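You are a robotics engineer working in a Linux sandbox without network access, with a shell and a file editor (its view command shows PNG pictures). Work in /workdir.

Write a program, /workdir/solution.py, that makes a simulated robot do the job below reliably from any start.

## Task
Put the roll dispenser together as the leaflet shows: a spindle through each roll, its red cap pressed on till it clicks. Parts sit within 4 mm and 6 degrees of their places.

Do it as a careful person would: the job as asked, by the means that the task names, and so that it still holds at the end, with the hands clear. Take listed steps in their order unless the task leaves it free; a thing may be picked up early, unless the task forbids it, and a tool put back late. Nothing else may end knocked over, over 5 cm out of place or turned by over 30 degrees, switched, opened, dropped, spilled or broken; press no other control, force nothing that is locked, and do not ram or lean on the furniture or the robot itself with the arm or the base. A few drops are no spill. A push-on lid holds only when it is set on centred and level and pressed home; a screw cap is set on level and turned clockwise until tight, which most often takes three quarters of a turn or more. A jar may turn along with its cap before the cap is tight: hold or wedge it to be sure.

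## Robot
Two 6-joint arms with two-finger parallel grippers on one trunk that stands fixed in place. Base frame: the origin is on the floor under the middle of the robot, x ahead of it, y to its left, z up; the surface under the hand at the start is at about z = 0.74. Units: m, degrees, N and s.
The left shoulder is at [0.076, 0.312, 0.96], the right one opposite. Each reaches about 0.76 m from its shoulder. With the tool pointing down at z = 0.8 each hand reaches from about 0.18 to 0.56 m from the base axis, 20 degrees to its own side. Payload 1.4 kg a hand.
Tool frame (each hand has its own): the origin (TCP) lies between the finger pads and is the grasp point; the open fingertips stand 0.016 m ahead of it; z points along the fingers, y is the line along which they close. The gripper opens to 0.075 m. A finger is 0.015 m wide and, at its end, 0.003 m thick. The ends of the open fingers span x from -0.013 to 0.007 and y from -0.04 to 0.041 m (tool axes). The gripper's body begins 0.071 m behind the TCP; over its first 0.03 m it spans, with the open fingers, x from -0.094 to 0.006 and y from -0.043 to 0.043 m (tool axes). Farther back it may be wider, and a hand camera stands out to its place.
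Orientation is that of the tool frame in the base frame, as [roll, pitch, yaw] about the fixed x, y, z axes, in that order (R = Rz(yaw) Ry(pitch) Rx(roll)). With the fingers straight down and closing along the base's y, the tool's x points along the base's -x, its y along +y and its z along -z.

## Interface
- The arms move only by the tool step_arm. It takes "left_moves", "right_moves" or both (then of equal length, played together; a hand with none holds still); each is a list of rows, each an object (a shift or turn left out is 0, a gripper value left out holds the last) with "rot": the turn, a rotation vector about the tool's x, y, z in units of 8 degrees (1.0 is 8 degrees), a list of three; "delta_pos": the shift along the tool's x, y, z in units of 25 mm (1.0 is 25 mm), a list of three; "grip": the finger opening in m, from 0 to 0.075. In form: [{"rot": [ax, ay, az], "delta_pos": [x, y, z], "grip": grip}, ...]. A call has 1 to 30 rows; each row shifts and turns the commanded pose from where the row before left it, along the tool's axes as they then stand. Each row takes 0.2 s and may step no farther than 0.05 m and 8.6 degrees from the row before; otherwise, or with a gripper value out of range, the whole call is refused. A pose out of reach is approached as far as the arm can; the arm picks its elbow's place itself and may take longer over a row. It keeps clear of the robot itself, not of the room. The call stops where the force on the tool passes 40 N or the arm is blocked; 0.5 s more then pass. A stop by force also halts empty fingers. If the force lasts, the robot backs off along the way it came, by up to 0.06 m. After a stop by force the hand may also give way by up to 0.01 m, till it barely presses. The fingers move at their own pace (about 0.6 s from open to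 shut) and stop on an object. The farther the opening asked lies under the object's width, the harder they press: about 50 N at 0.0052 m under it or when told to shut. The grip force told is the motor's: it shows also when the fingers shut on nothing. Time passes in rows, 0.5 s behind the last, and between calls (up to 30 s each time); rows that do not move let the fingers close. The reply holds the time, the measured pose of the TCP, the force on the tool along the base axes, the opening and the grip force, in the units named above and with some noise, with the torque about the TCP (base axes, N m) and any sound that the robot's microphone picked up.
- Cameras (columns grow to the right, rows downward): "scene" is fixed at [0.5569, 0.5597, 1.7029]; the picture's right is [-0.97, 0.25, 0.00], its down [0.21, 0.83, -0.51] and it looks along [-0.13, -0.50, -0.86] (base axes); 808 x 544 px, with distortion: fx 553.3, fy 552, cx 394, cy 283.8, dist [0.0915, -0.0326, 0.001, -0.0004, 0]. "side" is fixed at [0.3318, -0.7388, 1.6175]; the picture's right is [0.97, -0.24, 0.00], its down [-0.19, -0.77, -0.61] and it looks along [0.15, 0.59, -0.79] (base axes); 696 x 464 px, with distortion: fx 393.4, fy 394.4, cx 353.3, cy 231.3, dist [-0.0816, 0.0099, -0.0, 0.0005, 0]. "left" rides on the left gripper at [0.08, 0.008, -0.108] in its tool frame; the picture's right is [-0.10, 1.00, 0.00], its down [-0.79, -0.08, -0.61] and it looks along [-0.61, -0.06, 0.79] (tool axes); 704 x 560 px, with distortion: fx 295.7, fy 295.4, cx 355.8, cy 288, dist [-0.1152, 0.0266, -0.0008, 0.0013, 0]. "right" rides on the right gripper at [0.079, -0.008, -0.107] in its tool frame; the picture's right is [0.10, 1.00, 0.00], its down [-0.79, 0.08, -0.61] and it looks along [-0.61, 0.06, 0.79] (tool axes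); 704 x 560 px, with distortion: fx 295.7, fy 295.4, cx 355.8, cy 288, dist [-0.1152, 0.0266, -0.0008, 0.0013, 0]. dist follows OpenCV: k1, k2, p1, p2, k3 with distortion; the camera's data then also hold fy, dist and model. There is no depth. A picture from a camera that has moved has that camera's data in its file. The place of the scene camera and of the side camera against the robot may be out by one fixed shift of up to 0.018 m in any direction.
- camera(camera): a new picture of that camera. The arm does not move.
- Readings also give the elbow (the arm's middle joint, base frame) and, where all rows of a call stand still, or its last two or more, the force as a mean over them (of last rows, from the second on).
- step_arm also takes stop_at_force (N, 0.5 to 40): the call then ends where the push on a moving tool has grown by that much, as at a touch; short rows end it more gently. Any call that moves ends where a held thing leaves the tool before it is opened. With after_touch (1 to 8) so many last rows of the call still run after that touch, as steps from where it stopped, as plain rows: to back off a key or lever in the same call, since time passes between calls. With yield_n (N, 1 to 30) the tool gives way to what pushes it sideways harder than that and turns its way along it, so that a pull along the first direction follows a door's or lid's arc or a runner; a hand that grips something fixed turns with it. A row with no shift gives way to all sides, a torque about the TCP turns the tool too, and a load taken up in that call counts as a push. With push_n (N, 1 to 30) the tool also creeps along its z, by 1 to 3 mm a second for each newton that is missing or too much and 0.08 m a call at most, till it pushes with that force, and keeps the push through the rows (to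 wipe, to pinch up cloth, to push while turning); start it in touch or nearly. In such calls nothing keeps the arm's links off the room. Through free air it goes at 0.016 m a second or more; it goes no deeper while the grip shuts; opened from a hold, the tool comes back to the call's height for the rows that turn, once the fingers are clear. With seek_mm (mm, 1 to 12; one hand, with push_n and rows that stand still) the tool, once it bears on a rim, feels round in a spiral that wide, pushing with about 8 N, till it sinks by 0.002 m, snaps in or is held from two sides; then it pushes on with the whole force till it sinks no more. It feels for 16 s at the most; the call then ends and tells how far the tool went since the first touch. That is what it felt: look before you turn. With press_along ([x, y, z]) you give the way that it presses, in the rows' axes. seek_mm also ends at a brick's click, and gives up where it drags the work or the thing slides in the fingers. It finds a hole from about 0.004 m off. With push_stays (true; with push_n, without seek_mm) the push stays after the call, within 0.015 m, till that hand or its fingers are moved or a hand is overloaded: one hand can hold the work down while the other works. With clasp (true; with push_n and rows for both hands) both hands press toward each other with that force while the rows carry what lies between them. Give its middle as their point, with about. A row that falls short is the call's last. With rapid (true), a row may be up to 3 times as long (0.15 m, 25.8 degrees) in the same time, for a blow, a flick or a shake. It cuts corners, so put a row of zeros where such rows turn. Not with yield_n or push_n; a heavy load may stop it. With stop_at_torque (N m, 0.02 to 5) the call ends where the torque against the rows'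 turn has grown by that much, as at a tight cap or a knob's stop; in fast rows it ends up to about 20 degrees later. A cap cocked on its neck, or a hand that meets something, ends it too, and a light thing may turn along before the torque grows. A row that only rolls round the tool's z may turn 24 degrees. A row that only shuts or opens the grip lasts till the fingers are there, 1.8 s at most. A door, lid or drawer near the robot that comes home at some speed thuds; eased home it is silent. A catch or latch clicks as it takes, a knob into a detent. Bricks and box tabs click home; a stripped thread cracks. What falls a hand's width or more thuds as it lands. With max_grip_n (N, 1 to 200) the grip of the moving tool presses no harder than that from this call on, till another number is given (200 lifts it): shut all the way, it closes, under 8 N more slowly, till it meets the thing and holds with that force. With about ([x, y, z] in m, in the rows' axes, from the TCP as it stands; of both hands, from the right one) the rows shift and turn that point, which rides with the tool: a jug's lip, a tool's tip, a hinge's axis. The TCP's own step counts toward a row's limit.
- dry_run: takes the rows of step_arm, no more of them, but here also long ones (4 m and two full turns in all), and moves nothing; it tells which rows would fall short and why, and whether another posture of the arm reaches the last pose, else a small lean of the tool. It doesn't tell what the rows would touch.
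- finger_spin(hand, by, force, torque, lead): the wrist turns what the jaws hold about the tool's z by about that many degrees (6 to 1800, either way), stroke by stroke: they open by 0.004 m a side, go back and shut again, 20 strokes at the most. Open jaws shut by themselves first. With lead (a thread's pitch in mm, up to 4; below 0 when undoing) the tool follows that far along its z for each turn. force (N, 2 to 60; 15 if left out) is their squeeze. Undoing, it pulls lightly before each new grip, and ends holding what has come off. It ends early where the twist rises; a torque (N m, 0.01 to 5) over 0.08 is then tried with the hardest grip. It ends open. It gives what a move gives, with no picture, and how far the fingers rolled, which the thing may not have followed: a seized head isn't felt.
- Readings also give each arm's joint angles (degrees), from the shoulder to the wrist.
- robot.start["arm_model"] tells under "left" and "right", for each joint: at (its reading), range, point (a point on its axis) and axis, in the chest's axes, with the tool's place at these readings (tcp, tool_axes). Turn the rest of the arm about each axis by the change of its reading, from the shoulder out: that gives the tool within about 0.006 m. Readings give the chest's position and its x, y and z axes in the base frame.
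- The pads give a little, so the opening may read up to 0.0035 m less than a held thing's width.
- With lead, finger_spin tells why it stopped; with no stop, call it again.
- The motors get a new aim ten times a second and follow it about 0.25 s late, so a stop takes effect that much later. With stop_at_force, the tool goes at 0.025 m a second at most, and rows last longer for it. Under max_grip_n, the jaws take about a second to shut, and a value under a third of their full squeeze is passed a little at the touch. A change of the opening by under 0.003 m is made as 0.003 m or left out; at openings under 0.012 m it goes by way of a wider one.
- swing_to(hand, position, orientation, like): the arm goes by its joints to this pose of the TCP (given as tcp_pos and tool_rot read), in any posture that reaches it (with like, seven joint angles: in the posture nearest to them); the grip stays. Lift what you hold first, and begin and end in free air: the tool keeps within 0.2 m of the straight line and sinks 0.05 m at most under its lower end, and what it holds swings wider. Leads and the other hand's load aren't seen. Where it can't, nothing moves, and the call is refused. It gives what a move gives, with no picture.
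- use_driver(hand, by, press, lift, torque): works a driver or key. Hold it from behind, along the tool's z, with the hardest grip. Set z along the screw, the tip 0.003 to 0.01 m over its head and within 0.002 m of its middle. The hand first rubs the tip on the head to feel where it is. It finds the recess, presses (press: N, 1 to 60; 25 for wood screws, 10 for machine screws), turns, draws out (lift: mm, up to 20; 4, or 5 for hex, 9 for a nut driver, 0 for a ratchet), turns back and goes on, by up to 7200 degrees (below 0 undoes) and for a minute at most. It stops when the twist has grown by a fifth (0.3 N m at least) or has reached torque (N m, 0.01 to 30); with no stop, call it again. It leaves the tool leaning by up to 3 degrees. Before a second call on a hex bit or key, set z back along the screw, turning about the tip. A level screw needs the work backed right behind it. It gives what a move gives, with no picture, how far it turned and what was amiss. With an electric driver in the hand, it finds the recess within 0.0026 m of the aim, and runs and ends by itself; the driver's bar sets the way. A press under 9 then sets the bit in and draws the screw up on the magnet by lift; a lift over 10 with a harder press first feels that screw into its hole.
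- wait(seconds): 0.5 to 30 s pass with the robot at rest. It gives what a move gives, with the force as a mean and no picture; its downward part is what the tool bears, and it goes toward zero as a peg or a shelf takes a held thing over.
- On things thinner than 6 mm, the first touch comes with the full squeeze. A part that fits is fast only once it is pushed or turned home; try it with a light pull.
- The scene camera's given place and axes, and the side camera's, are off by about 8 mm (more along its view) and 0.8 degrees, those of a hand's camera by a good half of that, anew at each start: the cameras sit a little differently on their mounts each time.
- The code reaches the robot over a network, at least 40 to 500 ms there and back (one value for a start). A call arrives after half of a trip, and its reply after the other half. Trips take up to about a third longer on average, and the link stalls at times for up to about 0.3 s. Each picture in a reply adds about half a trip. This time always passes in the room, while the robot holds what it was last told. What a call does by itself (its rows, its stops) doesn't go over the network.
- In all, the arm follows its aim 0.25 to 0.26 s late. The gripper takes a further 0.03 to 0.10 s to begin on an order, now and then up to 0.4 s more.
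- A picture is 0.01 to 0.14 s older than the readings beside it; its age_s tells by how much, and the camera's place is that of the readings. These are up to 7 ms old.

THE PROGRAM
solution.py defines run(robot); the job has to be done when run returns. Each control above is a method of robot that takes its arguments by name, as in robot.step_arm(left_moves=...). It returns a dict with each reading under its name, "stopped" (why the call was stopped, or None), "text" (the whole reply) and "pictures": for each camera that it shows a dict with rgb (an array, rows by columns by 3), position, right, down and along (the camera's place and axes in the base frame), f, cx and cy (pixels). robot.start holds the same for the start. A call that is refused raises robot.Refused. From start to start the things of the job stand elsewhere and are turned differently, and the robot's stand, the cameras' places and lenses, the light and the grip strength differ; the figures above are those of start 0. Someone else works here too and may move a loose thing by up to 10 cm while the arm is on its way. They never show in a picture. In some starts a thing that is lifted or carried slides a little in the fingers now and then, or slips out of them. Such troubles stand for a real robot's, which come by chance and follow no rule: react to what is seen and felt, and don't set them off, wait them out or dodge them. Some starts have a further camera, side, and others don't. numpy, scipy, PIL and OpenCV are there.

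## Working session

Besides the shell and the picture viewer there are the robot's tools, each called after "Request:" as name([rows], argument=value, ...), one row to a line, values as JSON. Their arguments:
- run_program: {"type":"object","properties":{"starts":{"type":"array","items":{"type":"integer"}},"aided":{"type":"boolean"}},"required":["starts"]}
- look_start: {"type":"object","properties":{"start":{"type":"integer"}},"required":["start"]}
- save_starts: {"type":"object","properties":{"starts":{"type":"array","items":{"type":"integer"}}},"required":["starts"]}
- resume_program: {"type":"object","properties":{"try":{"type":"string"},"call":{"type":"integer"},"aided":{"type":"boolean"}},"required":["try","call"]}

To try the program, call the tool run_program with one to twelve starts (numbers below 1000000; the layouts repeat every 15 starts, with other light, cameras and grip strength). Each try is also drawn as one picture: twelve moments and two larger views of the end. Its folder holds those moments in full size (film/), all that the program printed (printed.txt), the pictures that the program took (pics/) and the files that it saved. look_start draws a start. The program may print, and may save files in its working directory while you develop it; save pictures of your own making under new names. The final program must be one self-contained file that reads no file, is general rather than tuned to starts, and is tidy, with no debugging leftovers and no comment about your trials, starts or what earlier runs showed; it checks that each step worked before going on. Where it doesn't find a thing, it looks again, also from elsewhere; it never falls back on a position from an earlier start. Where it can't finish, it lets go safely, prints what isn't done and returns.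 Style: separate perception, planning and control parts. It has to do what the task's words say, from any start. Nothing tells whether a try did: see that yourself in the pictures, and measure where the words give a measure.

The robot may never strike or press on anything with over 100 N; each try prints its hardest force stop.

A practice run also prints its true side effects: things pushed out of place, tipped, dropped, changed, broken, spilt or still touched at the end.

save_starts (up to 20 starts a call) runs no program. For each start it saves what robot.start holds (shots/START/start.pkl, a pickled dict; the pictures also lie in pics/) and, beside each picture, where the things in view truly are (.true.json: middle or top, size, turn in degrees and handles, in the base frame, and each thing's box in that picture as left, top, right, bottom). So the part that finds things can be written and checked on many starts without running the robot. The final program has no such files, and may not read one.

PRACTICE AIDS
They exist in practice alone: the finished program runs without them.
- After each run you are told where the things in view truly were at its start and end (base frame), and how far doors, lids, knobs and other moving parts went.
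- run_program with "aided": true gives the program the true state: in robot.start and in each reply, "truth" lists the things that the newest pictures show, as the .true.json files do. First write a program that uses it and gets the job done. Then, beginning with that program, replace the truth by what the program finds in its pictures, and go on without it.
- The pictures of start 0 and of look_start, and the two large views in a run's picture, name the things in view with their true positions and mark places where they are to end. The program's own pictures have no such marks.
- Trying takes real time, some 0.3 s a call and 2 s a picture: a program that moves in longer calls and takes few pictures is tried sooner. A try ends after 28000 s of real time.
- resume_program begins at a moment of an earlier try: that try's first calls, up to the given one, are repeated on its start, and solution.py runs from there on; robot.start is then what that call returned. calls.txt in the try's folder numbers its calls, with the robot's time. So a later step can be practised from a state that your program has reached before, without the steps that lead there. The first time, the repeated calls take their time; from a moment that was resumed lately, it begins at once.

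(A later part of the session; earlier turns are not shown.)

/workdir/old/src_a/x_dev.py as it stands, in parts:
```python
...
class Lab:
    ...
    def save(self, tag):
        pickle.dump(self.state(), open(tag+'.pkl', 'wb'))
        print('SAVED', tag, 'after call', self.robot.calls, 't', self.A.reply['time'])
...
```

Request:
run_program(starts=[1233,1234,1235,1236,1237,1238,1239,1240,1241,1242,1243,1244])

```text
start 1233: the program ran to its end; ended at 712 s after 421 calls; force stops 0; side effects: none; picture: runs/053_start1233/film.png
truly, at the start (base frame, m): dispenser frame middle [0.506, 0.087, 0.769], turned -82.0 degrees; baking paper refill middle [0.491, 0.339, 0.762], turned -90.0 degrees; cling film refill middle [0.724, 0.385, 0.762], turned 4.0 degrees; food bag refill middle [0.351, 0.334, 0.762], turned 161.0 degrees; spindle middle [0.437, -0.209, 0.761], turned 2.0 degrees; spindle middle [0.497, -0.207, 0.761], turned 2.0 degrees; spindle middle [0.557, -0.205, 0.761], turned 2.0 degrees; guide bar middle [0.723, -0.259, 0.751], turned -79.0 degrees; end cap middle [0.44, 0.494, 0.754], turned -30.0 degrees; end cap middle [0.472, 0.552, 0.754], turned 35.0 degrees; end cap middle [0.603, 0.529, 0.754], turned -7.0 degrees; spindle rest middle [0.496, -0.196, 0.752], turned -88.0 degrees
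truly, at the end (base frame, m): dispenser frame middle [0.352, 0.121, 0.769], turned -83.0 degrees; baking paper refill middle [0.308, 0.117, 0.776], turned 97.0 degrees; cling film refill middle [0.369, 0.123, 0.776], turned -83.0 degrees; food bag refill middle [0.428, 0.131, 0.776], turned 97.0 degrees; spindle middle [0.428, 0.127, 0.776], turned 7.0 degrees; spindle middle [0.368, 0.119, 0.776], turned 7.0 degrees; spindle middle [0.309, 0.112, 0.776], turned 7.0 degrees; guide bar middle [0.264, 0.11, 0.765], turned 97.0 degrees; end cap middle [0.411, 0.257, 0.776], turned 7.0 degrees; end cap middle [0.351, 0.249, 0.776], turned 7.0 degrees; end cap middle [0.292, 0.242, 0.776], turned 166.0 degrees; foil sample middle [0.298, -0.699, 0.751], turned -2.0 degrees; spindle rest middle [0.497, -0.196, 0.752], turned -88.0 degrees; paper sample middle [0.473, -0.704, 0.751], turned 3.0 degrees
The dispenser is put together.

start 1234: the program ran to its end; ended at 607 s after 405 calls; force stops 0; side effects: none; picture: runs/053_start1234/film.png
truly, at the start (base frame, m): dispenser frame middle [0.493, -0.258, 0.769], turned -93.0 degrees; baking paper refill middle [0.507, -0.023, 0.762], turned -89.0 degrees; cling film refill middle [0.711, 0.067, 0.762], turned -25.0 degrees; food bag refill middle [0.256, -0.202, 0.762], turned -96.0 degrees; spindle middle [0.441, -0.524, 0.761], turned -4.0 degrees; spindle middle [0.501, -0.528, 0.761], turned -4.0 degrees; spindle middle [0.561, -0.532, 0.761], turned -4.0 degrees; guide bar middle [0.291, -0.575, 0.751], turned -58.0 degrees; end cap middle [0.324, 0.133, 0.754], turned 26.0 degrees; end cap middle [0.359, 0.228, 0.754], turned 25.0 degrees; end cap middle [0.458, 0.16, 0.754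], turned 2.0 degrees; spindle rest middle [0.501, -0.517, 0.752], turned -94.0 degrees; leaflet middle [0.724, -0.283, 0.873], turned -88.0 degrees
truly, at the end (base frame, m): dispenser frame middle [0.343, -0.235, 0.769], turned -111.0 degrees; baking paper refill middle [0.302, -0.218, 0.776], turned -110.0 degrees; cling film refill middle [0.358, -0.24, 0.776], turned -110.0 degrees; food bag refill middle [0.415, -0.26, 0.776], turned -110.0 degrees; spindle middle [0.413, -0.266, 0.776], turned -21.0 degrees; spindle middle [0.357, -0.244, 0.776], turned -21.0 degrees; spindle middle [0.3, -0.223, 0.776], turned -21.0 degrees; guide bar middle [0.26, -0.203, 0.765], turned 70.0 degrees; end cap middle [0.403, -0.121, 0.776], turned -21.0 degrees; end cap middle [0.347, -0.101, 0.776], turned -21.0 degrees; end cap middle [0.459, -0.143, 0.776], turned -21.0 degrees; red label screen middle [0.407, 0.525, 0.746], turned -85.0 degrees; yellow label screen middle [0.492, 0.547, 0.746], turned -93.0 degrees; spindle rest middle [0.502, -0.517, 0.752], turned -94.0 degrees
The dispenser is put together.

start 1235: the program ran to its end; ended at 569 s after 397 calls; force stops 0; side effects: none; picture: runs/053_start1235/film.png
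truly, at the start (base frame, m): dispenser frame middle [0.359, -0.227, 0.769], turned 93.0 degrees; baking paper refill middle [0.553, -0.114, 0.762], turned -92.0 degrees; cling film refill middle [0.62, -0.061, 0.762], turned -91.0 degrees; food bag refill middle [0.466, 0.202, 0.762], turned -178.0 degrees; spindle middle [0.351, -0.517, 0.761], turned -24.0 degrees; spindle middle [0.406, -0.541, 0.761], turned -24.0 degrees; spindle middle [0.461, -0.566, 0.761], turned -24.0 degrees; guide bar middle [0.542, -0.806, 0.751], turned 177.0 degrees; end cap middle [0.345, 0.057, 0.754], turned -23.0 degrees; end cap middle [0.445, 0.137, 0.754], turned 17.0 degrees; end cap middle [0.571, 0.088, 0.754], turned -6.0 degrees; spindle rest middle [0.41, -0.531, 0.752], turned -114.0 degrees; red label screen middle [0.457, 0.475, 0.746], turned -85.0 degrees; yellow label screen middle [0.542, 0.497, 0.746], turned -93.0 degrees
truly, at the end (base frame, m): dispenser frame middle [0.343, -0.179, 0.769], turned -72.0 degrees; baking paper refill middle [0.3, -0.192, 0.776], turned 108.0 degrees; cling film refill middle [0.358, -0.174, 0.776], turned 108.0 degrees; food bag refill middle [0.416, -0.154, 0.776], turned 108.0 degrees; spindle middle [0.303, -0.197, 0.776], turned -162.0 degrees; spindle middle [0.36, -0.178, 0.776], turned -162.0 degrees; spindle middle [0.417, -0.159, 0.776], turned -162.0 degrees; guide bar middle [0.258, -0.208, 0.765], turned 108.0 degrees; end cap middle [0.319, -0.054, 0.776], turned 18.0 degrees; end cap middle [0.376, -0.035, 0.776], turned 18.0 degrees; end cap middle [0.262, -0.073, 0.776], turned 18.0 degrees; red label screen middle [0.457, 0.475, 0.746], turned -85.0 degrees; spindle rest middle [0.409, -0.53, 0.752],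 turned -115.0 degrees
truly, parts that move: sample box inner wall turns from 90 (shut) to 0 (open) degrees: -0 at the start, -0 to -0 on the way, -0 at the end
The dispenser is put together.

start 1236: the program ran to its end; ended at 562 s after 371 calls; force stops 0; side effects: none; picture: runs/053_start1236/film.png
truly, at the start (base frame, m): dispenser frame middle [0.53, 0.171, 0.769], turned -94.0 degrees; baking paper refill middle [0.519, 0.413, 0.762], turned -86.0 degrees; cling film refill middle [0.676, 0.454, 0.762], turned -53.0 degrees; food bag refill middle [0.32, 0.315, 0.762], turned 86.0 degrees; spindle middle [0.401, -0.125, 0.761], turned 8.0 degrees; spindle middle [0.461, -0.117, 0.761], turned 8.0 degrees; spindle middle [0.52, -0.109, 0.761], turned 8.0 degrees; guide bar middle [0.643, -0.167, 0.751], turned -91.0 degrees; end cap middle [0.321, 0.555, 0.754], turned -22.0 degrees; end cap middle [0.321, 0.619, 0.754], turned 15.0 degrees; end cap middle [0.5, 0.619, 0.754], turned 30.0 degrees; foil sample middle [0.298, -0.599, 0.751], turned -2.0 degrees; paper sample middle [0.473, -0.604, 0.751], turned 3.0 degrees; spindle rest middle [0.459, -0.106, 0.752], turned -82.0 degrees; sample box inner wall middle [0.388, -0.719, 0.741], turned to -0.0 degrees (shut 90.0, open 0.0); sample box wall top middle [0.388, -0.75, 0.741], turned to -0.0 degrees (shut 90.0, open 0.0)
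truly, at the end (base frame, m): dispenser frame middle [0.327, 0.218, 0.769], turned -79.0 degrees; baking paper refill middle [0.283, 0.21, 0.776], turned 101.0 degrees; cling film refill middle [0.343, 0.222, 0.776], turned 101.0 degrees; food bag refill middle [0.401, 0.233, 0.776], turned -79.0 degrees; spindle middle [0.344, 0.217, 0.776], turned 11.0 degrees; spindle middle [0.285, 0.206, 0.776], turned 11.0 degrees; spindle middle [0.403, 0.229, 0.776], turned 11.0 degrees; guide bar middle [0.24, 0.202, 0.765], turned -79.0 degrees; end cap middle [0.319, 0.346, 0.776], turned 11.0 degrees; end cap middle [0.378, 0.357, 0.776], turned 11.0 degrees; end cap middle [0.26, 0.334, 0.776], turned 11.0 degrees; foil sample middle [0.298, -0.599, 0.751], turned -2.0 degrees; paper sample middle [0.473, -0.604, 0.751], turned 3.0 degrees; sample box inner wall middle [0.388, -0.719, 0.741], turned to -0.0 degrees (shut 90.0, open 0.0); sample box wall top middle [0.388, -0.75, 0.741], turned to -0.0 degrees (shut 90.0, open 0.0); sample box right front ear middle [0.251, -0.782, 0.741], turned to -0.0 degrees (shut 90.0, open 0.0)
truly, parts that move: sample box inner wall turns from 90 (shut) to 0 (open) degrees: -0 at the start, -0 to -0 on the way, -0 at the end; sample box wall top turns from 90 (shut) to 0 (open) degrees: -0 at the start, -0 to -0 on the way, -0 at the end; sample box right front ear turns from 90 (shut) to 0 (open) degrees: -0 at the start, -0 to -0 on the way, -0 at the end
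The dispenser is put together.

start 1237: the program ran to its end; ended at 501 s after 363 calls; force stops 0; side effects: none; picture: runs/053_start1237/film.png
truly, at the start (base frame, m): dispenser frame middle [0.534, 0.027, 0.769], turned -89.0 degrees; baking paper refill middle [0.553, 0.294, 0.762], turned -73.0 degrees; cling film refill middle [0.713, 0.355, 0.762], turned 105.0 degrees; food bag refill middle [0.419, 0.291, 0.762], turned -111.0 degrees; spindle middle [0.45, -0.252, 0.761], turned 2.0 degrees; spindle middle [0.51, -0.25, 0.761], turned 2.0 degrees; spindle middle [0.57, -0.248, 0.761], turned 2.0 degrees; guide bar middle [0.426, -0.439, 0.751], turned -4.0 degrees; end cap middle [0.39, 0.435, 0.754], turned -7.0 degrees; end cap middle [0.443, 0.444, 0.754], turned 10.0 degrees; end cap middle [0.611, 0.448, 0.754], turned 16.0 degrees; spindle rest middle [0.509, -0.239, 0.752], turned -88.0 degrees; foil sample middle [0.348, -0.749, 0.751], turned -2.0 degrees
truly, at the end (base frame, m): dispenser frame middle [0.418, 0.107, 0.769], turned -71.0 degrees; baking paper refill middle [0.376, 0.094, 0.776], turned 109.0 degrees; cling film refill middle [0.433, 0.114, 0.776], turned -71.0 degrees; food bag refill middle [0.489, 0.132, 0.776], turned 109.0 degrees; spindle middle [0.377, 0.089, 0.776], turned 19.0 degrees; spindle middle [0.434, 0.109, 0.776], turned -161.0 degrees; spindle middle [0.49, 0.128, 0.776], turned -161.0 degrees; guide bar middle [0.333, 0.079, 0.765], turned 109.0 degrees; end cap middle [0.39, 0.232, 0.776], turned 19.0 degrees; end cap middle [0.448, 0.252, 0.776], turned 19.0 degrees; end cap middle [0.334, 0.213, 0.776], turned 19.0 degrees; spindle rest middle [0.509, -0.239, 0.752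], turned -88.0 degrees; foil sample middle [0.348, -0.749, 0.751], turned -2.0 degrees
truly, parts that move: sample box inner wall turns from 90 (shut) to 0 (open) degrees: -0 at the start, -0 to -0 on the way, -0 at the end
The dispenser is put together.

start 1238: the program ran to its end; ended at 711 s after 464 calls; force stops 0; side effects: none; picture: runs/053_start1238/film.png
truly, at the start (base frame, m): dispenser frame middle [0.545, 0.224, 0.769], turned 93.0 degrees; baking paper refill middle [0.258, 0.46, 0.762], turned -85.0 degrees; cling film refill middle [0.637, 0.514, 0.762], turned 4.0 degrees; food bag refill middle [0.358, 0.303, 0.762], turned -103.0 degrees; spindle middle [0.383, -0.034, 0.761], turned -31.0 degrees; spindle middle [0.435, -0.065, 0.761], turned -31.0 degrees; spindle middle [0.486, -0.096, 0.761], turned -31.0 degrees; guide bar middle [0.635, -0.317, 0.751], turned 23.0 degrees; end cap middle [0.514, 0.628, 0.754], turned -15.0 degrees; end cap middle [0.452, 0.619, 0.754], turned 19.0 degrees; end cap middle [0.398, 0.606, 0.754], turned 23.0 degrees; spindle rest middle [0.44, -0.055, 0.752], turned -121.0 degrees
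truly, at the end (base frame, m): dispenser frame middle [0.413, 0.301, 0.769], turned -97.0 degrees; baking paper refill middle [0.369, 0.306, 0.776], turned 83.0 degrees; cling film refill middle [0.43, 0.3, 0.776], turned 82.0 degrees; food bag refill middle [0.488, 0.292, 0.776], turned -97.0 degrees; spindle middle [0.369, 0.302, 0.776], turned -7.0 degrees; spindle middle [0.429, 0.294, 0.776], turned -7.0 degrees; spindle middle [0.488, 0.287, 0.776], turned -7.0 degrees; guide bar middle [0.324, 0.311, 0.765], turned -97.0 degrees; end cap middle [0.385, 0.432, 0.776], turned 173.0 degrees; end cap middle [0.504, 0.417, 0.776], turned -7.0 degrees; end cap middle [0.445, 0.424, 0.776], turned -7.0 degrees; foil sample middle [0.298, -0.599, 0.751], turned -2.0 degrees; paper sample middle [0.473, -0.604, 0.751], turned 3.0 degrees; sample box inner wall middle [0.388, -0.719, 0.741], turned to -0.0 degrees (shut 90.0, open 0.0); sample box wall top middle [0.388, -0.75, 0.741], turned to -0.0 degrees (shut 90.0, open 0.0); sample box right front ear middle [0.251, -0.782, 0.741], turned to -0.0 degrees (shut 90.0, open 0.0)
truly, parts that move: sample box inner wall turns from 90 (shut) to 0 (open) degrees: -0 at the start, -0 to -0 on the way, -0 at the end; sample box wall top turns from 90 (shut) to 0 (open) degrees: -0 at the start, -0 to -0 on the way, -0 at the end; sample box right front ear turns from 90 (shut) to 0 (open) degrees: -0 at the start, -0 to -0 on the way, -0 at the end
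Setback: the green roll is no longer in the left hand
Setback: the green roll is no longer in the left hand
Setback: the green roll is no longer in the left hand
Setback: the green roll is no longer in the left hand
The dispenser is put together.

start 1239: the program ran to its end; ended at 672 s after 432 calls; force stops 0; side effects: none; picture: runs/053_start1239/film.png
truly, at the start (base frame, m): dispenser frame middle [0.503, 0.091, 0.769], turned -80.0 degrees; baking paper refill middle [0.57, 0.525, 0.762], turned -92.0 degrees; cling film refill middle [0.647, 0.355, 0.762], turned -95.0 degrees; food bag refill middle [0.327, 0.338, 0.762], turned 147.0 degrees; spindle middle [0.514, -0.192, 0.761], turned -2.0 degrees; spindle middle [0.574, -0.194, 0.761], turned -2.0 degrees; spindle middle [0.634, -0.196, 0.761], turned -2.0 degrees; guide bar middle [0.474, -0.378, 0.751], turned 168.0 degrees; end cap middle [0.469, 0.365, 0.754], turned 0.0 degrees; end cap middle [0.51, 0.578, 0.754], turned -19.0 degrees; end cap middle [0.508, 0.444, 0.754], turned 32.0 degrees; foil sample middle [0.298, -0.699, 0.751], turned -2.0 degrees; paper sample middle [0.473, -0.704, 0.751], turned 3.0 degrees; spindle rest middle [0.574, -0.183, 0.752], turned -92.0 degrees
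truly, at the end (base frame, m): dispenser frame middle [0.384, 0.124, 0.769], turned -102.0 degrees; baking paper refill middle [0.341, 0.133, 0.776], turned 78.0 degrees; cling film refill middle [0.4, 0.12, 0.776], turned 78.0 degrees; food bag refill middle [0.458, 0.108, 0.776], turned -102.0 degrees; spindle middle [0.341, 0.129, 0.776], turned -12.0 degrees; spindle middle [0.457, 0.105, 0.776], turned -12.0 degrees; spindle middle [0.4, 0.117, 0.776], turned -11.0 degrees; guide bar middle [0.298, 0.142, 0.765], turned -102.0 degrees; end cap middle [0.484, 0.233, 0.776], turned -12.0 degrees; end cap middle [0.426, 0.245, 0.776], turned 169.0 degrees; end cap middle [0.367, 0.257, 0.776], turned -12.0 degrees; foil sample middle [0.298, -0.699, 0.751], turned -2.0 degrees; paper sample middle [0.473, -0.704, 0.751], turned 3.0 degrees
Setback: the cap does not click on
The dispenser is put together.

start 1240: the program ran to its end; ended at 681 s after 473 calls; force stops 0; side effects: none; picture: runs/053_start1240/film.png
truly, at the start (base frame, m): dispenser frame middle [0.453, 0.291, 0.769], turned -1.0 degrees; baking paper refill middle [0.514, 0.548, 0.762], turned -84.0 degrees; cling film refill middle [0.685, 0.565, 0.762], turned 178.0 degrees; food bag refill middle [0.371, 0.569, 0.762], turned 38.0 degrees; spindle middle [0.331, 0.006, 0.761], turned -15.0 degrees; spindle middle [0.389, -0.01, 0.761], turned -15.0 degrees; spindle middle [0.447, -0.025, 0.761], turned -15.0 degrees; guide bar middle [0.616, -0.249, 0.751], turned -17.0 degrees; end cap middle [0.331, 0.69, 0.754], turned 30.0 degrees; end cap middle [0.521, 0.765, 0.754], turned -18.0 degrees; end cap middle [0.597, 0.634, 0.754], turned -19.0 degrees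; spindle rest middle [0.391, 0.001, 0.752], turned -105.0 degrees
truly, at the end (base frame, m): dispenser frame middle [0.353, 0.341, 0.769], turned -90.0 degrees; baking paper refill middle [0.308, 0.342, 0.776], turned 90.0 degrees; cling film refill middle [0.368, 0.344, 0.776], turned -89.0 degrees; food bag refill middle [0.428, 0.344, 0.776], turned -89.0 degrees; spindle middle [0.309, 0.337, 0.776], turned 0.0 degrees; spindle middle [0.369, 0.337, 0.776], turned 1.0 degrees; spindle middle [0.43, 0.338, 0.776], turned -180.0 degrees; guide bar middle [0.264, 0.341, 0.765], turned 91.0 degrees; end cap middle [0.429, 0.469, 0.776], turned 0.0 degrees; end cap middle [0.308, 0.468, 0.776], turned 1.0 degrees; end cap middle [0.367, 0.468, 0.776], turned 179.0 degrees; foil sample middle [0.298, -0.499, 0.751], turned -2.0 degrees; paper sample middle [0.473, -0.504, 0.751], turned 3.0 degrees; sample box inner wall middle [0.388, -0.619, 0.741], turned to -0.0 degrees (shut 90.0, open 0.0); sample box wall top middle [0.388, -0.65, 0.741], turned to -0.0 degrees (shut 90.0, open 0.0); sample box right front ear middle [0.251, -0.682, 0.741], turned to -0.0 degrees (shut 90.0, open 0.0)
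truly, parts that move: sample box inner wall turns from 90 (shut) to 0 (open) degrees: -0 at the start, -0 to -0 on the way, -0 at the end; sample box wall top turns from 90 (shut) to 0 (open) degrees: -0 at the start, -0 to -0 on the way, -0 at the end; sample box right front ear turns from 90 (shut) to 0 (open) degrees: -0 at the start, -0 to -0 on the way, -0 at the end; sample box front wall turns from 90 (shut) to 0 (open) degrees: -0 at the start, -0 to -0 on the way, -0 at the end; sample box left front ear turns from 90 (shut) to 0 (open) degrees: -0 at the start, -0 to -0 on the way, -0 at the end
Setback: the bar is no longer in the right hand
The dispenser is put together.

start 1241: the program ran to its end; ended at 537 s after 384 calls; force stops 0; side effects: none; picture: runs/053_start1241/film.png
truly, at the start (base frame, m): dispenser frame middle [0.528, -0.159, 0.769], turned -87.0 degrees; baking paper refill middle [0.482, 0.08, 0.762], turned -84.0 degrees; cling film refill middle [0.633, 0.162, 0.762], turned 90.0 degrees; food bag refill middle [0.335, -0.189, 0.762], turned 77.0 degrees; spindle middle [0.506, -0.433, 0.761], turned 3.0 degrees; spindle middle [0.566, -0.43, 0.761], turned 3.0 degrees; spindle middle [0.626, -0.427, 0.761], turned 3.0 degrees; guide bar middle [0.6, -0.674, 0.751], turned 161.0 degrees; end cap middle [0.375, 0.197, 0.754], turned -29.0 degrees; end cap middle [0.39, 0.294, 0.754], turned 37.0 degrees; end cap middle [0.384, 0.1, 0.754], turned 1.0 degrees; red label screen middle [0.457, 0.625, 0.746], turned -85.0 degrees; spindle rest middle [0.565, -0.419, 0.752], turned -87.0 degrees; yellow label screen middle [0.542, 0.647, 0.746], turned -93.0 degrees
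truly, at the end (base frame, m): dispenser frame middle [0.327, -0.194, 0.769], turned -100.0 degrees; baking paper refill middle [0.284, -0.187, 0.776], turned -100.0 degrees; cling film refill middle [0.343, -0.197, 0.776], turned 80.0 degrees; food bag refill middle [0.402, -0.206, 0.776], turned 80.0 degrees; spindle middle [0.4, -0.211, 0.776], turned -10.0 degrees; spindle middle [0.342, -0.2, 0.776], turned -10.0 degrees; spindle middle [0.283, -0.19, 0.776], turned -10.0 degrees; guide bar middle [0.24, -0.177, 0.765], turned -100.0 degrees; end cap middle [0.307, -0.061, 0.776], turned -10.0 degrees; end cap middle [0.424, -0.082, 0.776], turned -10.0 degrees; end cap middle [0.365, -0.072, 0.776], turned -10.0 degrees; red label screen middle [0.457, 0.625, 0.746], turned -85.0 degrees; spindle rest middle [0.566, -0.419, 0.752], turned -87.0 degrees; yellow label screen middle [0.542, 0.647, 0.746], turned -93.0 degrees
truly, parts that move: sample box inner wall turns from 90 (shut) to 0 (open) degrees: -0 at the start, -0 to -0 on the way, -0 at the end
The dispenser is put together.

start 1242: the program ran to its end; ended at 585 s after 411 calls; force stops 0; side effects: none; picture: runs/053_start1242/film.png
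truly, at the start (base frame, m): dispenser frame middle [0.576, 0.028, 0.769], turned -95.0 degrees; baking paper refill middle [0.384, 0.378, 0.762], turned 0.0 degrees; cling film refill middle [0.682, 0.309, 0.762], turned 104.0 degrees; food bag refill middle [0.378, 0.253, 0.762], turned -143.0 degrees; spindle middle [0.447, -0.279, 0.761], turned 17.0 degrees; spindle middle [0.504, -0.261, 0.761], turned 17.0 degrees; spindle middle [0.562, -0.243, 0.761], turned 17.0 degrees; guide bar middle [0.5, -0.525, 0.751], turned 24.0 degrees; end cap middle [0.404, 0.445, 0.754], turned -14.0 degrees; end cap middle [0.564, 0.512, 0.754], turned 15.0 degrees; end cap middle [0.528, 0.459, 0.754], turned 32.0 degrees; spindle rest middle [0.501, -0.251, 0.752], turned -73.0 degrees
truly, at the end (base frame, m): dispenser frame middle [0.458, 0.085, 0.769], turned -70.0 degrees; baking paper refill middle [0.417, 0.071, 0.776], turned -70.0 degrees; cling film refill middle [0.474, 0.09, 0.776], turned -70.0 degrees; food bag refill middle [0.53, 0.112, 0.776], turned 110.0 degrees; spindle middle [0.531, 0.108, 0.776], turned -160.0 degrees; spindle middle [0.418, 0.066, 0.776], turned 20.0 degrees; spindle middle [0.475, 0.087, 0.776], turned 20.0 degrees; guide bar middle [0.375, 0.055, 0.765], turned 110.0 degrees; end cap middle [0.43, 0.21, 0.776], turned 20.0 degrees; end cap middle [0.373, 0.189, 0.776], turned 20.0 degrees; end cap middle [0.486, 0.231, 0.776], turned 20.0 degrees; spindle rest middle [0.501, -0.25, 0.752], turned -72.0 degrees; foil sample middle [0.348, -0.749, 0.751], turned -2.0 degrees
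truly, parts that move: sample box inner wall turns from 90 (shut) to 0 (open) degrees: -0 at the start, -0 to -0 on the way, -0 at the end; sample box wall top turns from 90 (shut) to 0 (open) degrees: -0 at the start, -0 to -0 on the way, -0 at the end
Setback: the right hand cannot reach there
Setback: the right hand cannot reach there
The dispenser is put together.

start 1243: the program ran to its end; ended at 595 s after 394 calls; force stops 0; side effects: none; picture: runs/053_start1243/film.png
truly, at the start (base frame, m): dispenser frame middle [0.57, 0.047, 0.769], turned -91.0 degrees; baking paper refill middle [0.576, 0.29, 0.762], turned -94.0 degrees; cling film refill middle [0.656, 0.28, 0.762], turned -84.0 degrees; food bag refill middle [0.39, 0.283, 0.762], turned -6.0 degrees; spindle middle [0.392, -0.279, 0.761], turned 26.0 degrees; spindle middle [0.446, -0.254, 0.761], turned 26.0 degrees; spindle middle [0.501, -0.228, 0.761], turned 26.0 degrees; guide bar middle [0.67, -0.483, 0.751], turned -2.0 degrees; end cap middle [0.478, 0.421, 0.754], turned 9.0 degrees; end cap middle [0.514, 0.507, 0.754], turned -2.0 degrees; end cap middle [0.44, 0.347, 0.754], turned -19.0 degrees; spindle rest middle [0.441, -0.244, 0.752], turned -64.0 degrees
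truly, at the end (base frame, m): dispenser frame middle [0.471, 0.119, 0.769], turned -83.0 degrees; baking paper refill middle [0.427, 0.115, 0.776], turned 97.0 degrees; cling film refill middle [0.487, 0.123, 0.776], turned 97.0 degrees; food bag refill middle [0.546, 0.129, 0.776], turned -83.0 degrees; spindle middle [0.547, 0.124, 0.776], turned -173.0 degrees; spindle middle [0.428, 0.109, 0.776], turned 7.0 degrees; spindle middle [0.487, 0.117, 0.776], turned 7.0 degrees; guide bar middle [0.383, 0.108, 0.765], turned 97.0 degrees; end cap middle [0.532, 0.254, 0.776], turned 7.0 degrees; end cap middle [0.412, 0.24, 0.776], turned 7.0 degrees; end cap middle [0.472, 0.247, 0.776], turned 7.0 degrees; spindle rest middle [0.442, -0.244, 0.752], turned -64.0 degrees; foil sample middle [0.348, -0.749, 0.751], turned -2.0 degrees
truly, parts that move: sample box inner wall turns from 90 (shut) to 0 (open) degrees: -0 at the start, -0 to -0 on the way, -0 at the end
The dispenser is put together.

start 1244: the program ran to its end; ended at 827 s after 540 calls; force stops 0; side effects: none; picture: runs/053_start1244/film.png
truly, at the start (base frame, m): dispenser frame middle [0.553, -0.21, 0.769], turned -97.0 degrees; baking paper refill middle [0.493, 0.047, 0.762], turned -107.0 degrees; cling film refill middle [0.694, 0.127, 0.762], turned -113.0 degrees; food bag refill middle [0.34, -0.191, 0.762], turned -67.0 degrees; spindle middle [0.41, -0.535, 0.761], turned 30.0 degrees; spindle middle [0.462, -0.504, 0.761], turned 30.0 degrees; spindle middle [0.514, -0.474, 0.761], turned 30.0 degrees; guide bar middle [0.525, -0.737, 0.751], turned 20.0 degrees; end cap middle [0.427, 0.182, 0.754], turned 27.0 degrees; end cap middle [0.484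, 0.297, 0.754], turned 29.0 degrees; end cap middle [0.397, 0.096, 0.754], turned -15.0 degrees; red label screen middle [0.457, 0.575, 0.746], turned -85.0 degrees; spindle rest middle [0.456, -0.495, 0.752], turned -60.0 degrees; yellow label screen middle [0.542, 0.597, 0.746], turned -93.0 degrees
truly, at the end (base frame, m): dispenser frame middle [0.449, -0.121, 0.769], turned -101.0 degrees; baking paper refill middle [0.405, -0.113, 0.776], turned 80.0 degrees; cling film refill middle [0.464, -0.124, 0.776], turned -101.0 degrees; food bag refill middle [0.523, -0.134, 0.776], turned 79.0 degrees; spindle middle [0.405, -0.117, 0.776], turned -11.0 degrees; spindle middle [0.464, -0.128, 0.776], turned -11.0 degrees; spindle middle [0.523, -0.139, 0.776], turned 169.0 degrees; guide bar middle [0.362, -0.104, 0.765], turned 79.0 degrees; end cap middle [0.547, -0.01, 0.776], turned -11.0 degrees; end cap middle [0.488, 0.001, 0.776], turned -11.0 degrees; end cap middle [0.429, 0.012, 0.776], turned -11.0 degrees; spindle rest middle [0.456, -0.495, 0.752], turned -60.0 degrees; red label screen middle [0.457, 0.575, 0.746], turned -85.0 degrees; yellow label screen middle [0.542, 0.597, 0.746], turned -93.0 degrees
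truly, parts that move: sample box inner wall turns from 90 (shut) to 0 (open) degrees: -0 at the start, -0 to -0 on the way, -0 at the end; sample box wall top turns from 90 (shut) to 0 (open) degrees: -0 at the start, -0 to -0 on the way, -0 at the end
The dispenser is put together.
```

```bash
cd /workdir && cmp solution.py runs/053_start1244/solution.py && echo same && cat > ends/053.txt <<'E'
1233: dispenser frame middle [0.352, 0.121, 0.769], turned -83.0 degrees; baking paper refill middle [0.308, 0.117, 0.776], turned 97.0 degrees; cling film refill middle [0.369, 0.123, 0.776], turned -83.0 degrees; food bag refill middle [0.428, 0.131, 0.776], turned 97.0 degrees; spindle middle [0.428, 0.127, 0.776], turned 7.0 degrees; spindle middle [0.368, 0.119, 0.776], turned 7.0 degrees; spindle middle [0.309, 0.112, 0.776], turned 7.0 degrees; guide bar middle [0.264, 0.11, 0.765], turned 97.0 degrees; end cap middle [0.411, 0.257, 0.776], turned 7.0 degrees; end cap middle [0.351, 0.249, 0.776], turned 7.0 degrees; end cap middle [0.292, 0.242, 0.776], turned 166.0 degrees
1234: dispenser frame middle [0.343, -0.235, 0.769], turned -111.0 degrees; baking paper refill middle [0.302, -0.218, 0.776], turned -110.0 degrees; cling film refill middle [0.358, -0.24, 0.776], turned -110.0 degrees; food bag refill middle [0.415, -0.26, 0.776], turned -110.0 degrees; spindle middle [0.413, -0.266, 0.776], turned -21.0 degrees; spindle middle [0.357, -0.244, 0.776], turned -21.0 degrees; spindle middle [0.3, -0.223, 0.776], turned -21.0 degrees; guide bar middle [0.26, -0.203, 0.765], turned 70.0 degrees; end cap middle [0.403, -0.121, 0.776], turned -21.0 degrees; end cap middle [0.347, -0.101, 0.776], turned -21.0 degrees; end cap middle [0.459, -0.143, 0.776], turned -21.0 degrees
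1235: dispenser frame middle [0.343, -0.179, 0.769], turned -72.0 degrees; baking paper refill middle [0.3, -0.192, 0.776], turned 108.0 degrees; cling film refill middle [0.358, -0.174, 0.776], turned 108.0 degrees; food bag refill middle [0.416, -0.154, 0.776], turned 108.0 degrees; spindle middle [0.303, -0.197, 0.776], turned -162.0 degrees; spindle middle [0.36, -0.178, 0.776], turned -162.0 degrees; spindle middle [0.417, -0.159, 0.776], turned -162.0 degrees; guide bar middle [0.258, -0.208, 0.765], turned 108.0 degrees; end cap middle [0.319, -0.054, 0.776], turned 18.0 degrees; end cap middle [0.376, -0.035, 0.776], turned 18.0 degrees; end cap middle [0.262, -0.073, 0.776], turned 18.0 degrees
1236: dispenser frame middle [0.327, 0.218, 0.769], turned -79.0 degrees; baking paper refill middle [0.283, 0.21, 0.776], turned 101.0 degrees; cling film refill middle [0.343, 0.222, 0.776], turned 101.0 degrees; food bag refill middle [0.401, 0.233, 0.776], turned -79.0 degrees; spindle middle [0.344, 0.217, 0.776], turned 11.0 degrees; spindle middle [0.285, 0.206, 0.776], turned 11.0 degrees; spindle middle [0.403, 0.229, 0.776], turned 11.0 degrees; guide bar middle [0.24, 0.202, 0.765], turned -79.0 degrees; end cap middle [0.319, 0.346, 0.776], turned 11.0 degrees; end cap middle [0.378, 0.357, 0.776], turned 11.0 degrees; end cap middle [0.26, 0.334, 0.776], turned 11.0 degrees
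1237: dispenser frame middle [0.418, 0.107, 0.769], turned -71.0 degrees; baking paper refill middle [0.376, 0.094, 0.776], turned 109.0 degrees; cling film refill middle [0.433, 0.114, 0.776], turned -71.0 degrees; food bag refill middle [0.489, 0.132, 0.776], turned 109.0 degrees; spindle middle [0.377, 0.089, 0.776], turned 19.0 degrees; spindle middle [0.434, 0.109, 0.776], turned -161.0 degrees; spindle middle [0.49, 0.128, 0.776], turned -161.0 degrees; guide bar middle [0.333, 0.079, 0.765], turned 109.0 degrees; end cap middle [0.39, 0.232, 0.776], turned 19.0 degrees; end cap middle [0.448, 0.252, 0.776], turned 19.0 degrees; end cap middle [0.334, 0.213, 0.776], turned 19.0 degrees
1238: dispenser frame middle [0.413, 0.301, 0.769], turned -97.0 degrees; baking paper refill middle [0.369, 0.306, 0.776], turned 83.0 degrees; cling film refill middle [0.43, 0.3, 0.776], turned 82.0 degrees; food bag refill middle [0.488, 0.292, 0.776], turned -97.0 degrees; spindle middle [0.369, 0.302, 0.776], turned -7.0 degrees; spindle middle [0.429, 0.294, 0.776], turned -7.0 degrees; spindle middle [0.488, 0.287, 0.776], turned -7.0 degrees; guide bar middle [0.324, 0.311, 0.765], turned -97.0 degrees; end cap middle [0.385, 0.432, 0.776], turned 173.0 degrees; end cap middle [0.504, 0.417, 0.776], turned -7.0 degrees; end cap middle [0.445, 0.424, 0.776], turned -7.0 degrees
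1239: dispenser frame middle [0.384, 0.124, 0.769], turned -102.0 degrees; baking paper refill middle [0.341, 0.133, 0.776], turned 78.0 degrees; cling film refill middle [0.4, 0.12, 0.776], turned 78.0 degrees; food bag refill middle [0.458, 0.108, 0.776], turned -102.0 degrees; spindle middle [0.341, 0.129, 0.776], turned -12.0 degrees; spindle middle [0.457, 0.105, 0.776], turned -12.0 degrees; spindle middle [0.4, 0.117, 0.776], turned -11.0 degrees; guide bar middle [0.298, 0.142, 0.765], turned -102.0 degrees; end cap middle [0.484, 0.233, 0.776], turned -12.0 degrees; end cap middle [0.426, 0.245, 0.776], turned 169.0 degrees; end cap middle [0.367, 0.257, 0.776], turned -12.0 degrees
1240: dispenser frame middle [0.353, 0.341, 0.769], turned -90.0 degrees; baking paper refill middle [0.308, 0.342, 0.776], turned 90.0 degrees; cling film refill middle [0.368, 0.344, 0.776], turned -89.0 degrees; food bag refill middle [0.428, 0.344, 0.776], turned -89.0 degrees; spindle middle [0.309, 0.337, 0.776], turned 0.0 degrees; spindle middle [0.369, 0.337, 0.776], turned 1.0 degrees; spindle middle [0.43, 0.338, 0.776], turned -180.0 degrees; guide bar middle [0.264, 0.341, 0.765], turned 91.0 degrees; end cap middle [0.429, 0.469, 0.776], turned 0.0 degrees; end cap middle [0.308, 0.468, 0.776], turned 1.0 degrees; end cap middle [0.367, 0.468, 0.776], turned 179.0 degrees
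1241: dispenser frame middle [0.327, -0.194, 0.769], turned -100.0 degrees; baking paper refill middle [0.284, -0.187, 0.776], turned -100.0 degrees; cling film refill middle [0.343, -0.197, 0.776], turned 80.0 degrees; food bag refill middle [0.402, -0.206, 0.776], turned 80.0 degrees; spindle middle [0.4, -0.211, 0.776], turned -10.0 degrees; spindle middle [0.342, -0.2, 0.776], turned -10.0 degrees; spindle middle [0.283, -0.19, 0.776], turned -10.0 degrees; guide bar middle [0.24, -0.177, 0.765], turned -100.0 degrees; end cap middle [0.307, -0.061, 0.776], turned -10.0 degrees; end cap middle [0.424, -0.082, 0.776], turned -10.0 degrees; end cap middle [0.365, -0.072, 0.776], turned -10.0 degrees
1242: dispenser frame middle [0.458, 0.085, 0.769], turned -70.0 degrees; baking paper refill middle [0.417, 0.071, 0.776], turned -70.0 degrees; cling film refill middle [0.474, 0.09, 0.776], turned -70.0 degrees; food bag refill middle [0.53, 0.112, 0.776], turned 110.0 degrees; spindle middle [0.531, 0.108, 0.776], turned -160.0 degrees; spindle middle [0.418, 0.066, 0.776], turned 20.0 degrees; spindle middle [0.475, 0.087, 0.776], turned 20.0 degrees; guide bar middle [0.375, 0.055, 0.765], turned 110.0 degrees; end cap middle [0.43, 0.21, 0.776], turned 20.0 degrees; end cap middle [0.373, 0.189, 0.776], turned 20.0 degrees; end cap middle [0.486, 0.231, 0.776], turned 20.0 degrees
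1243: dispenser frame middle [0.471, 0.119, 0.769], turned -83.0 degrees; baking paper refill middle [0.427, 0.115, 0.776], turned 97.0 degrees; cling film refill middle [0.487, 0.123, 0.776], turned 97.0 degrees; food bag refill middle [0.546, 0.129, 0.776], turned -83.0 degrees; spindle middle [0.547, 0.124, 0.776], turned -173.0 degrees; spindle middle [0.428, 0.109, 0.776], turned 7.0 degrees; spindle middle [0.487, 0.117, 0.776], turned 7.0 degrees; guide bar middle [0.383, 0.108, 0.765], turned 97.0 degrees; end cap middle [0.532, 0.254, 0.776], turned 7.0 degrees; end cap middle [0.412, 0.24, 0.776], turned 7.0 degrees; end cap middle [0.472, 0.247, 0.776], turned 7.0 degrees
1244: dispenser frame middle [0.449, -0.121, 0.769], turned -101.0 degrees; baking paper refill middle [0.405, -0.113, 0.776], turned 80.0 degrees; cling film refill middle [0.464, -0.124, 0.776], turned -101.0 degrees; food bag refill middle [0.523, -0.134, 0.776], turned 79.0 degrees; spindle middle [0.405, -0.117, 0.776], turned -11.0 degrees; spindle middle [0.464, -0.128, 0.776], turned -11.0 degrees; spindle middle [0.523, -0.139, 0.776], turned 169.0 degrees; guide bar middle [0.362, -0.104, 0.765], turned 79.0 degrees; end cap middle [0.547, -0.01, 0.776], turned -11.0 degrees; end cap middle [0.488, 0.001, 0.776], turned -11.0 degrees; end cap middle [0.429, 0.012, 0.776], turned -11.0 degrees
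E
python3 chk.py < ends/053.txt | cut -c1-230
ls runs/053_start1233/pics | grep png | tail -8
grep -n wait runs/053_start1238/calls.txt; ls runs/053_start1238/film; ls runs/053_start1238/pics | grep png | head -70 | tr '\n' ' '
```

```text
same
1233 n 10 worst 1.7 | baki -1.7,-0.1 | clin 0.2,1.1 | food -0.1,0.7 | spin -0.1,0.1 | spin 0.1,-0.4 | spin -0.7,0.2 | bar -0.5,0.3 | cap -0.2,0.1 | cap -0.0,-0.4 | cap -0.8,0.2 yaw-21
1234 n 10 worst 2.1 | baki -1.4,-0.4 | clin -0.6,-0.2 | food -2.1,0.2 | spin 0.3,0.4 | spin -0.5,0.3 | spin -0.0,-0.5 | bar -0.6,0.0 | cap -0.8,-0.2 | cap 0.2,0.4 | cap -0.1,0.0
1235 n 10 worst 1.5 | baki -1.2,-0.9 | clin -0.0,-0.2 | food -0.8,1.2 | spin 0.5,0.4 | spin 0.4,0.5 | spin 0.2,0.5 | bar 0.8,-0.8 | cap 0.8,0.5 | cap 0.6,0.5 | cap 0.9,0.4
1236 n 10 worst 1.1 | baki -0.6,-0.7 | clin -0.9,0.5 | food -0.6,-0.5 | spin 0.2,0.5 | spin -0.3,0.5 | spin -0.3,0.7 | bar -0.9,0.5 | cap -0.2,0.6 | cap 0.3,0.6 | cap 0.3,0.4
1237 n 10 worst 1.7 | baki -1.5,0.1 | clin -1.7,0.5 | food -0.3,-0.7 | spin -0.5,-0.6 | spin -0.6,-0.2 | spin -0.2,-1.1 | bar -1.5,-0.5 | cap -0.3,-1.4 | cap -0.1,-0.0 | cap -0.7,-0.5
1238 n 10 worst 1.5 | baki 0.4,-0.3 | clin -1.1,1.0 | food -0.2,-0.5 | spin 0.4,0.2 | spin 1.0,0.7 | spin 0.7,0.1 | bar 0.9,-0.6 | cap 0.4,0.2 | cap 0.8,0.1 | cap 1.0,0.7
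1239 n 10 worst 1.2 | baki -0.2,0.1 | clin 0.7,0.5 | food 0.8,-0.3 | spin -0.2,0.9 | spin -0.1,-0.7 | spin -0.4,1.1 | bar -0.3,1.1 | cap 0.1,-0.0 | cap 0.0,0.8 | cap 0.2,0.5
1240 n 10 worst 3.0 | baki -1.4,-1.0 | clin -2.9,-1.0 | food -2.3,-1.0 | spin -0.4,-0.0 | spin 0.1,-0.0 | spin -0.3,1.0 | bar -0.8,0.0 | cap -0.3,1.1 | cap -0.4,0.1 | cap 0.1,-0.9
1241 n 10 worst 1.8 | baki 0.9,0.4 | clin 0.1,0.3 | food -1.8,-0.1 | spin -0.5,-1.1 | spin -0.8,-0.2 | spin 0.0,0.0 | bar -1.0,0.4 | cap -0.2,0.3 | cap -0.7,-0.9 | cap 0.1,-0.7
1242 n 10 worst 1.2 | baki -0.9,0.7 | clin 0.8,0.7 | food -0.6,0.9 | spin -0.5,0.5 | spin 0.1,-0.1 | spin -0.0,0.7 | bar -0.3,0.7 | cap -0.0,0.7 | cap 0.1,-0.1 | cap -0.5,0.5
1243 n 10 worst 2.1 | baki -1.2,-0.2 | clin -2.1,0.4 | food -1.2,-0.3 | spin -0.1,0.1 | spin 0.9,0.1 | spin -0.1,-0.3 | bar 0.6,0.3 | cap 0.1,0.4 | cap -0.1,-0.5 | cap -0.0,-0.1
1244 n 10 worst 1.2 | baki 0.2,-0.7 | clin 0.2,-0.7 | food -0.8,-0.9 | spin 0.1,0.0 | spin 0.1,0.0 | spin 0.2,0.0 | bar -0.8,0.4 | cap -0.1,0.0 | cap -0.1,0.0 | cap -0.1,0.0
436_right.png
445_right.png
448_right.png
451_left.png
460_left.png
463_left.png
465_scene.png
466_side.png
9:9 22.3 s wait
25:25 59.2 s wait
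42:42 90.4 s wait
59:59 126.0 s wait
122:122 227.8 s wait
195:195 341.7 s wait
00_0s.png
01_37s.png
02_64s.png
03_97s.png
04_133s.png
05_206s.png
06_233s.png
07_328s.png
08_452s.png
09_588s.png
10_655s.png
11_711s.png
000_left.png 000_right.png 000_scene.png 000_side.png 004_scene.png 005_side.png 007_right.png 010_right.png 012_right.png 015_left.png 019_left.png 021_scene.png 022_side.png 025_left.png 036_scene.png 037_side.png 038_scene.png 039_side.png 041_left.png 044_left.png 056_scene.png 057_side.png 058_scene.png 059_side.png 062_left.png 065_left.png 077_scene.png 078_side.png 079_scene.png 080_side.png 082_left.png 085_left.png 099_left.png 102_left.png 116_left.png 119_left.png 132_left.png 134_left.png 136_left.png 148_scene.png 149_side.png 150_scene.png 151_side.png 153_left.png 155_left.png 162_left.png 170_left.png 172_left.png 180_left.png 188_left.png 191_left.png 198_left.png 200_left.png 208_left.png 211_left.png 220_left.png 222_right.png 224_right.png 234_left.png 240_left.png 260_right.png 262_right.png 269_left.png 273_left.png 292_right.png 294_right.png 302_left.png 307_left.png 323_right.png 325_left.png 
```

View /workdir/runs/053_start1238/film.png

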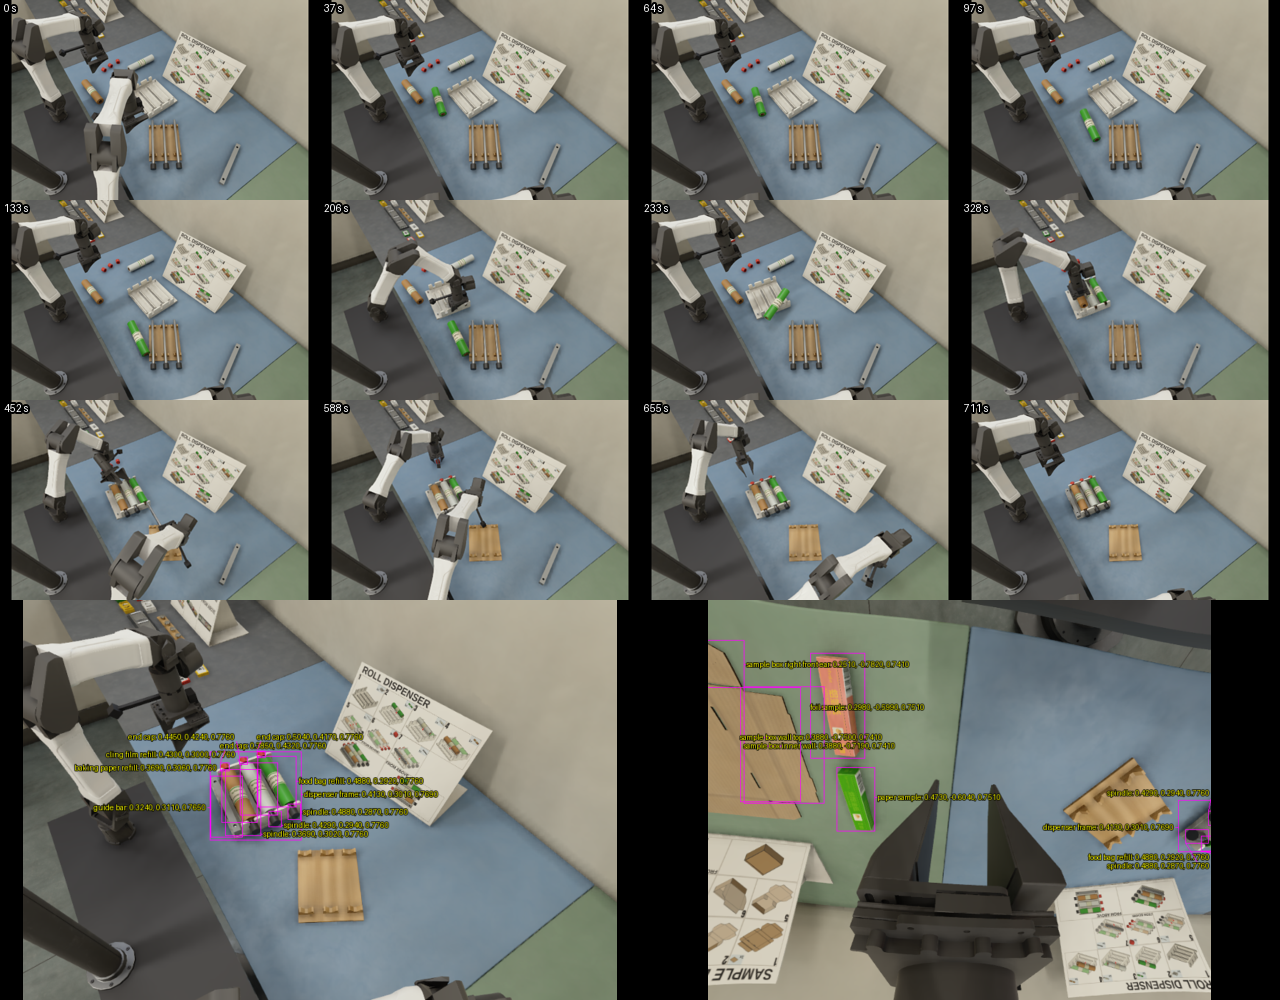

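```bash
cd /workdir && python3 - <<'E'
from PIL import Image
import glob
d='runs/053_start1233/pics/'
fs=['451_left','460_left','463_left','465_scene']
M=Image.new('RGB',(1408,1120))
for i,f in enumerate(fs): M.paste(Image.open(d+f+'.png').convert('RGB').resize((704,560)),((i%2)*704,(i//2)*560))
M.save('v/m1233.png')
fs=sorted(glob.glob('runs/053_start*/film.png'))
M=Image.new('RGB',(1920,1600))
for i,f in enumerate(fs):
    g=sorted(glob.glob(f.replace('film.png','film/*.png')))[-1]
    M.paste(Image.open(g).convert('RGB').resize((640,400)),((i%3)*640,(i//3)*400))
M.save('v/ends053.png')
E
grep -h Setback runs/049_*/printed.txt runs/053_*/printed.txt | sort | uniq -c; grep -c "no longer" runs/049_*/printed.txt runs/053_*/printed.txt | grep -v ":0"; grep -n "#" solution.py | grep -i "start [0-9]\|trial\|earlier run\|debug\|todo" | head
```

```text
      1 Setback: the bar is no longer in the left hand
      1 Setback: the bar is no longer in the right hand
      1 Setback: the cap 2 cannot be brought there as it is held
      1 Setback: the cap does not click on
      1 Setback: the frame cannot be slid to its site
      5 Setback: the green roll is no longer in the left hand
      1 Setback: the green roll is no longer in the right hand
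      6 Setback: the green roll is nowhere to be seen
      2 Setback: the right hand cannot reach there
      1 Setback: the white roll is no longer in the left hand
runs/049_start1221/printed.txt:1
runs/049_start1225/printed.txt:2
runs/049_start1229/printed.txt:1
runs/053_start1238/printed.txt:4
runs/053_start1240/printed.txt:1
```

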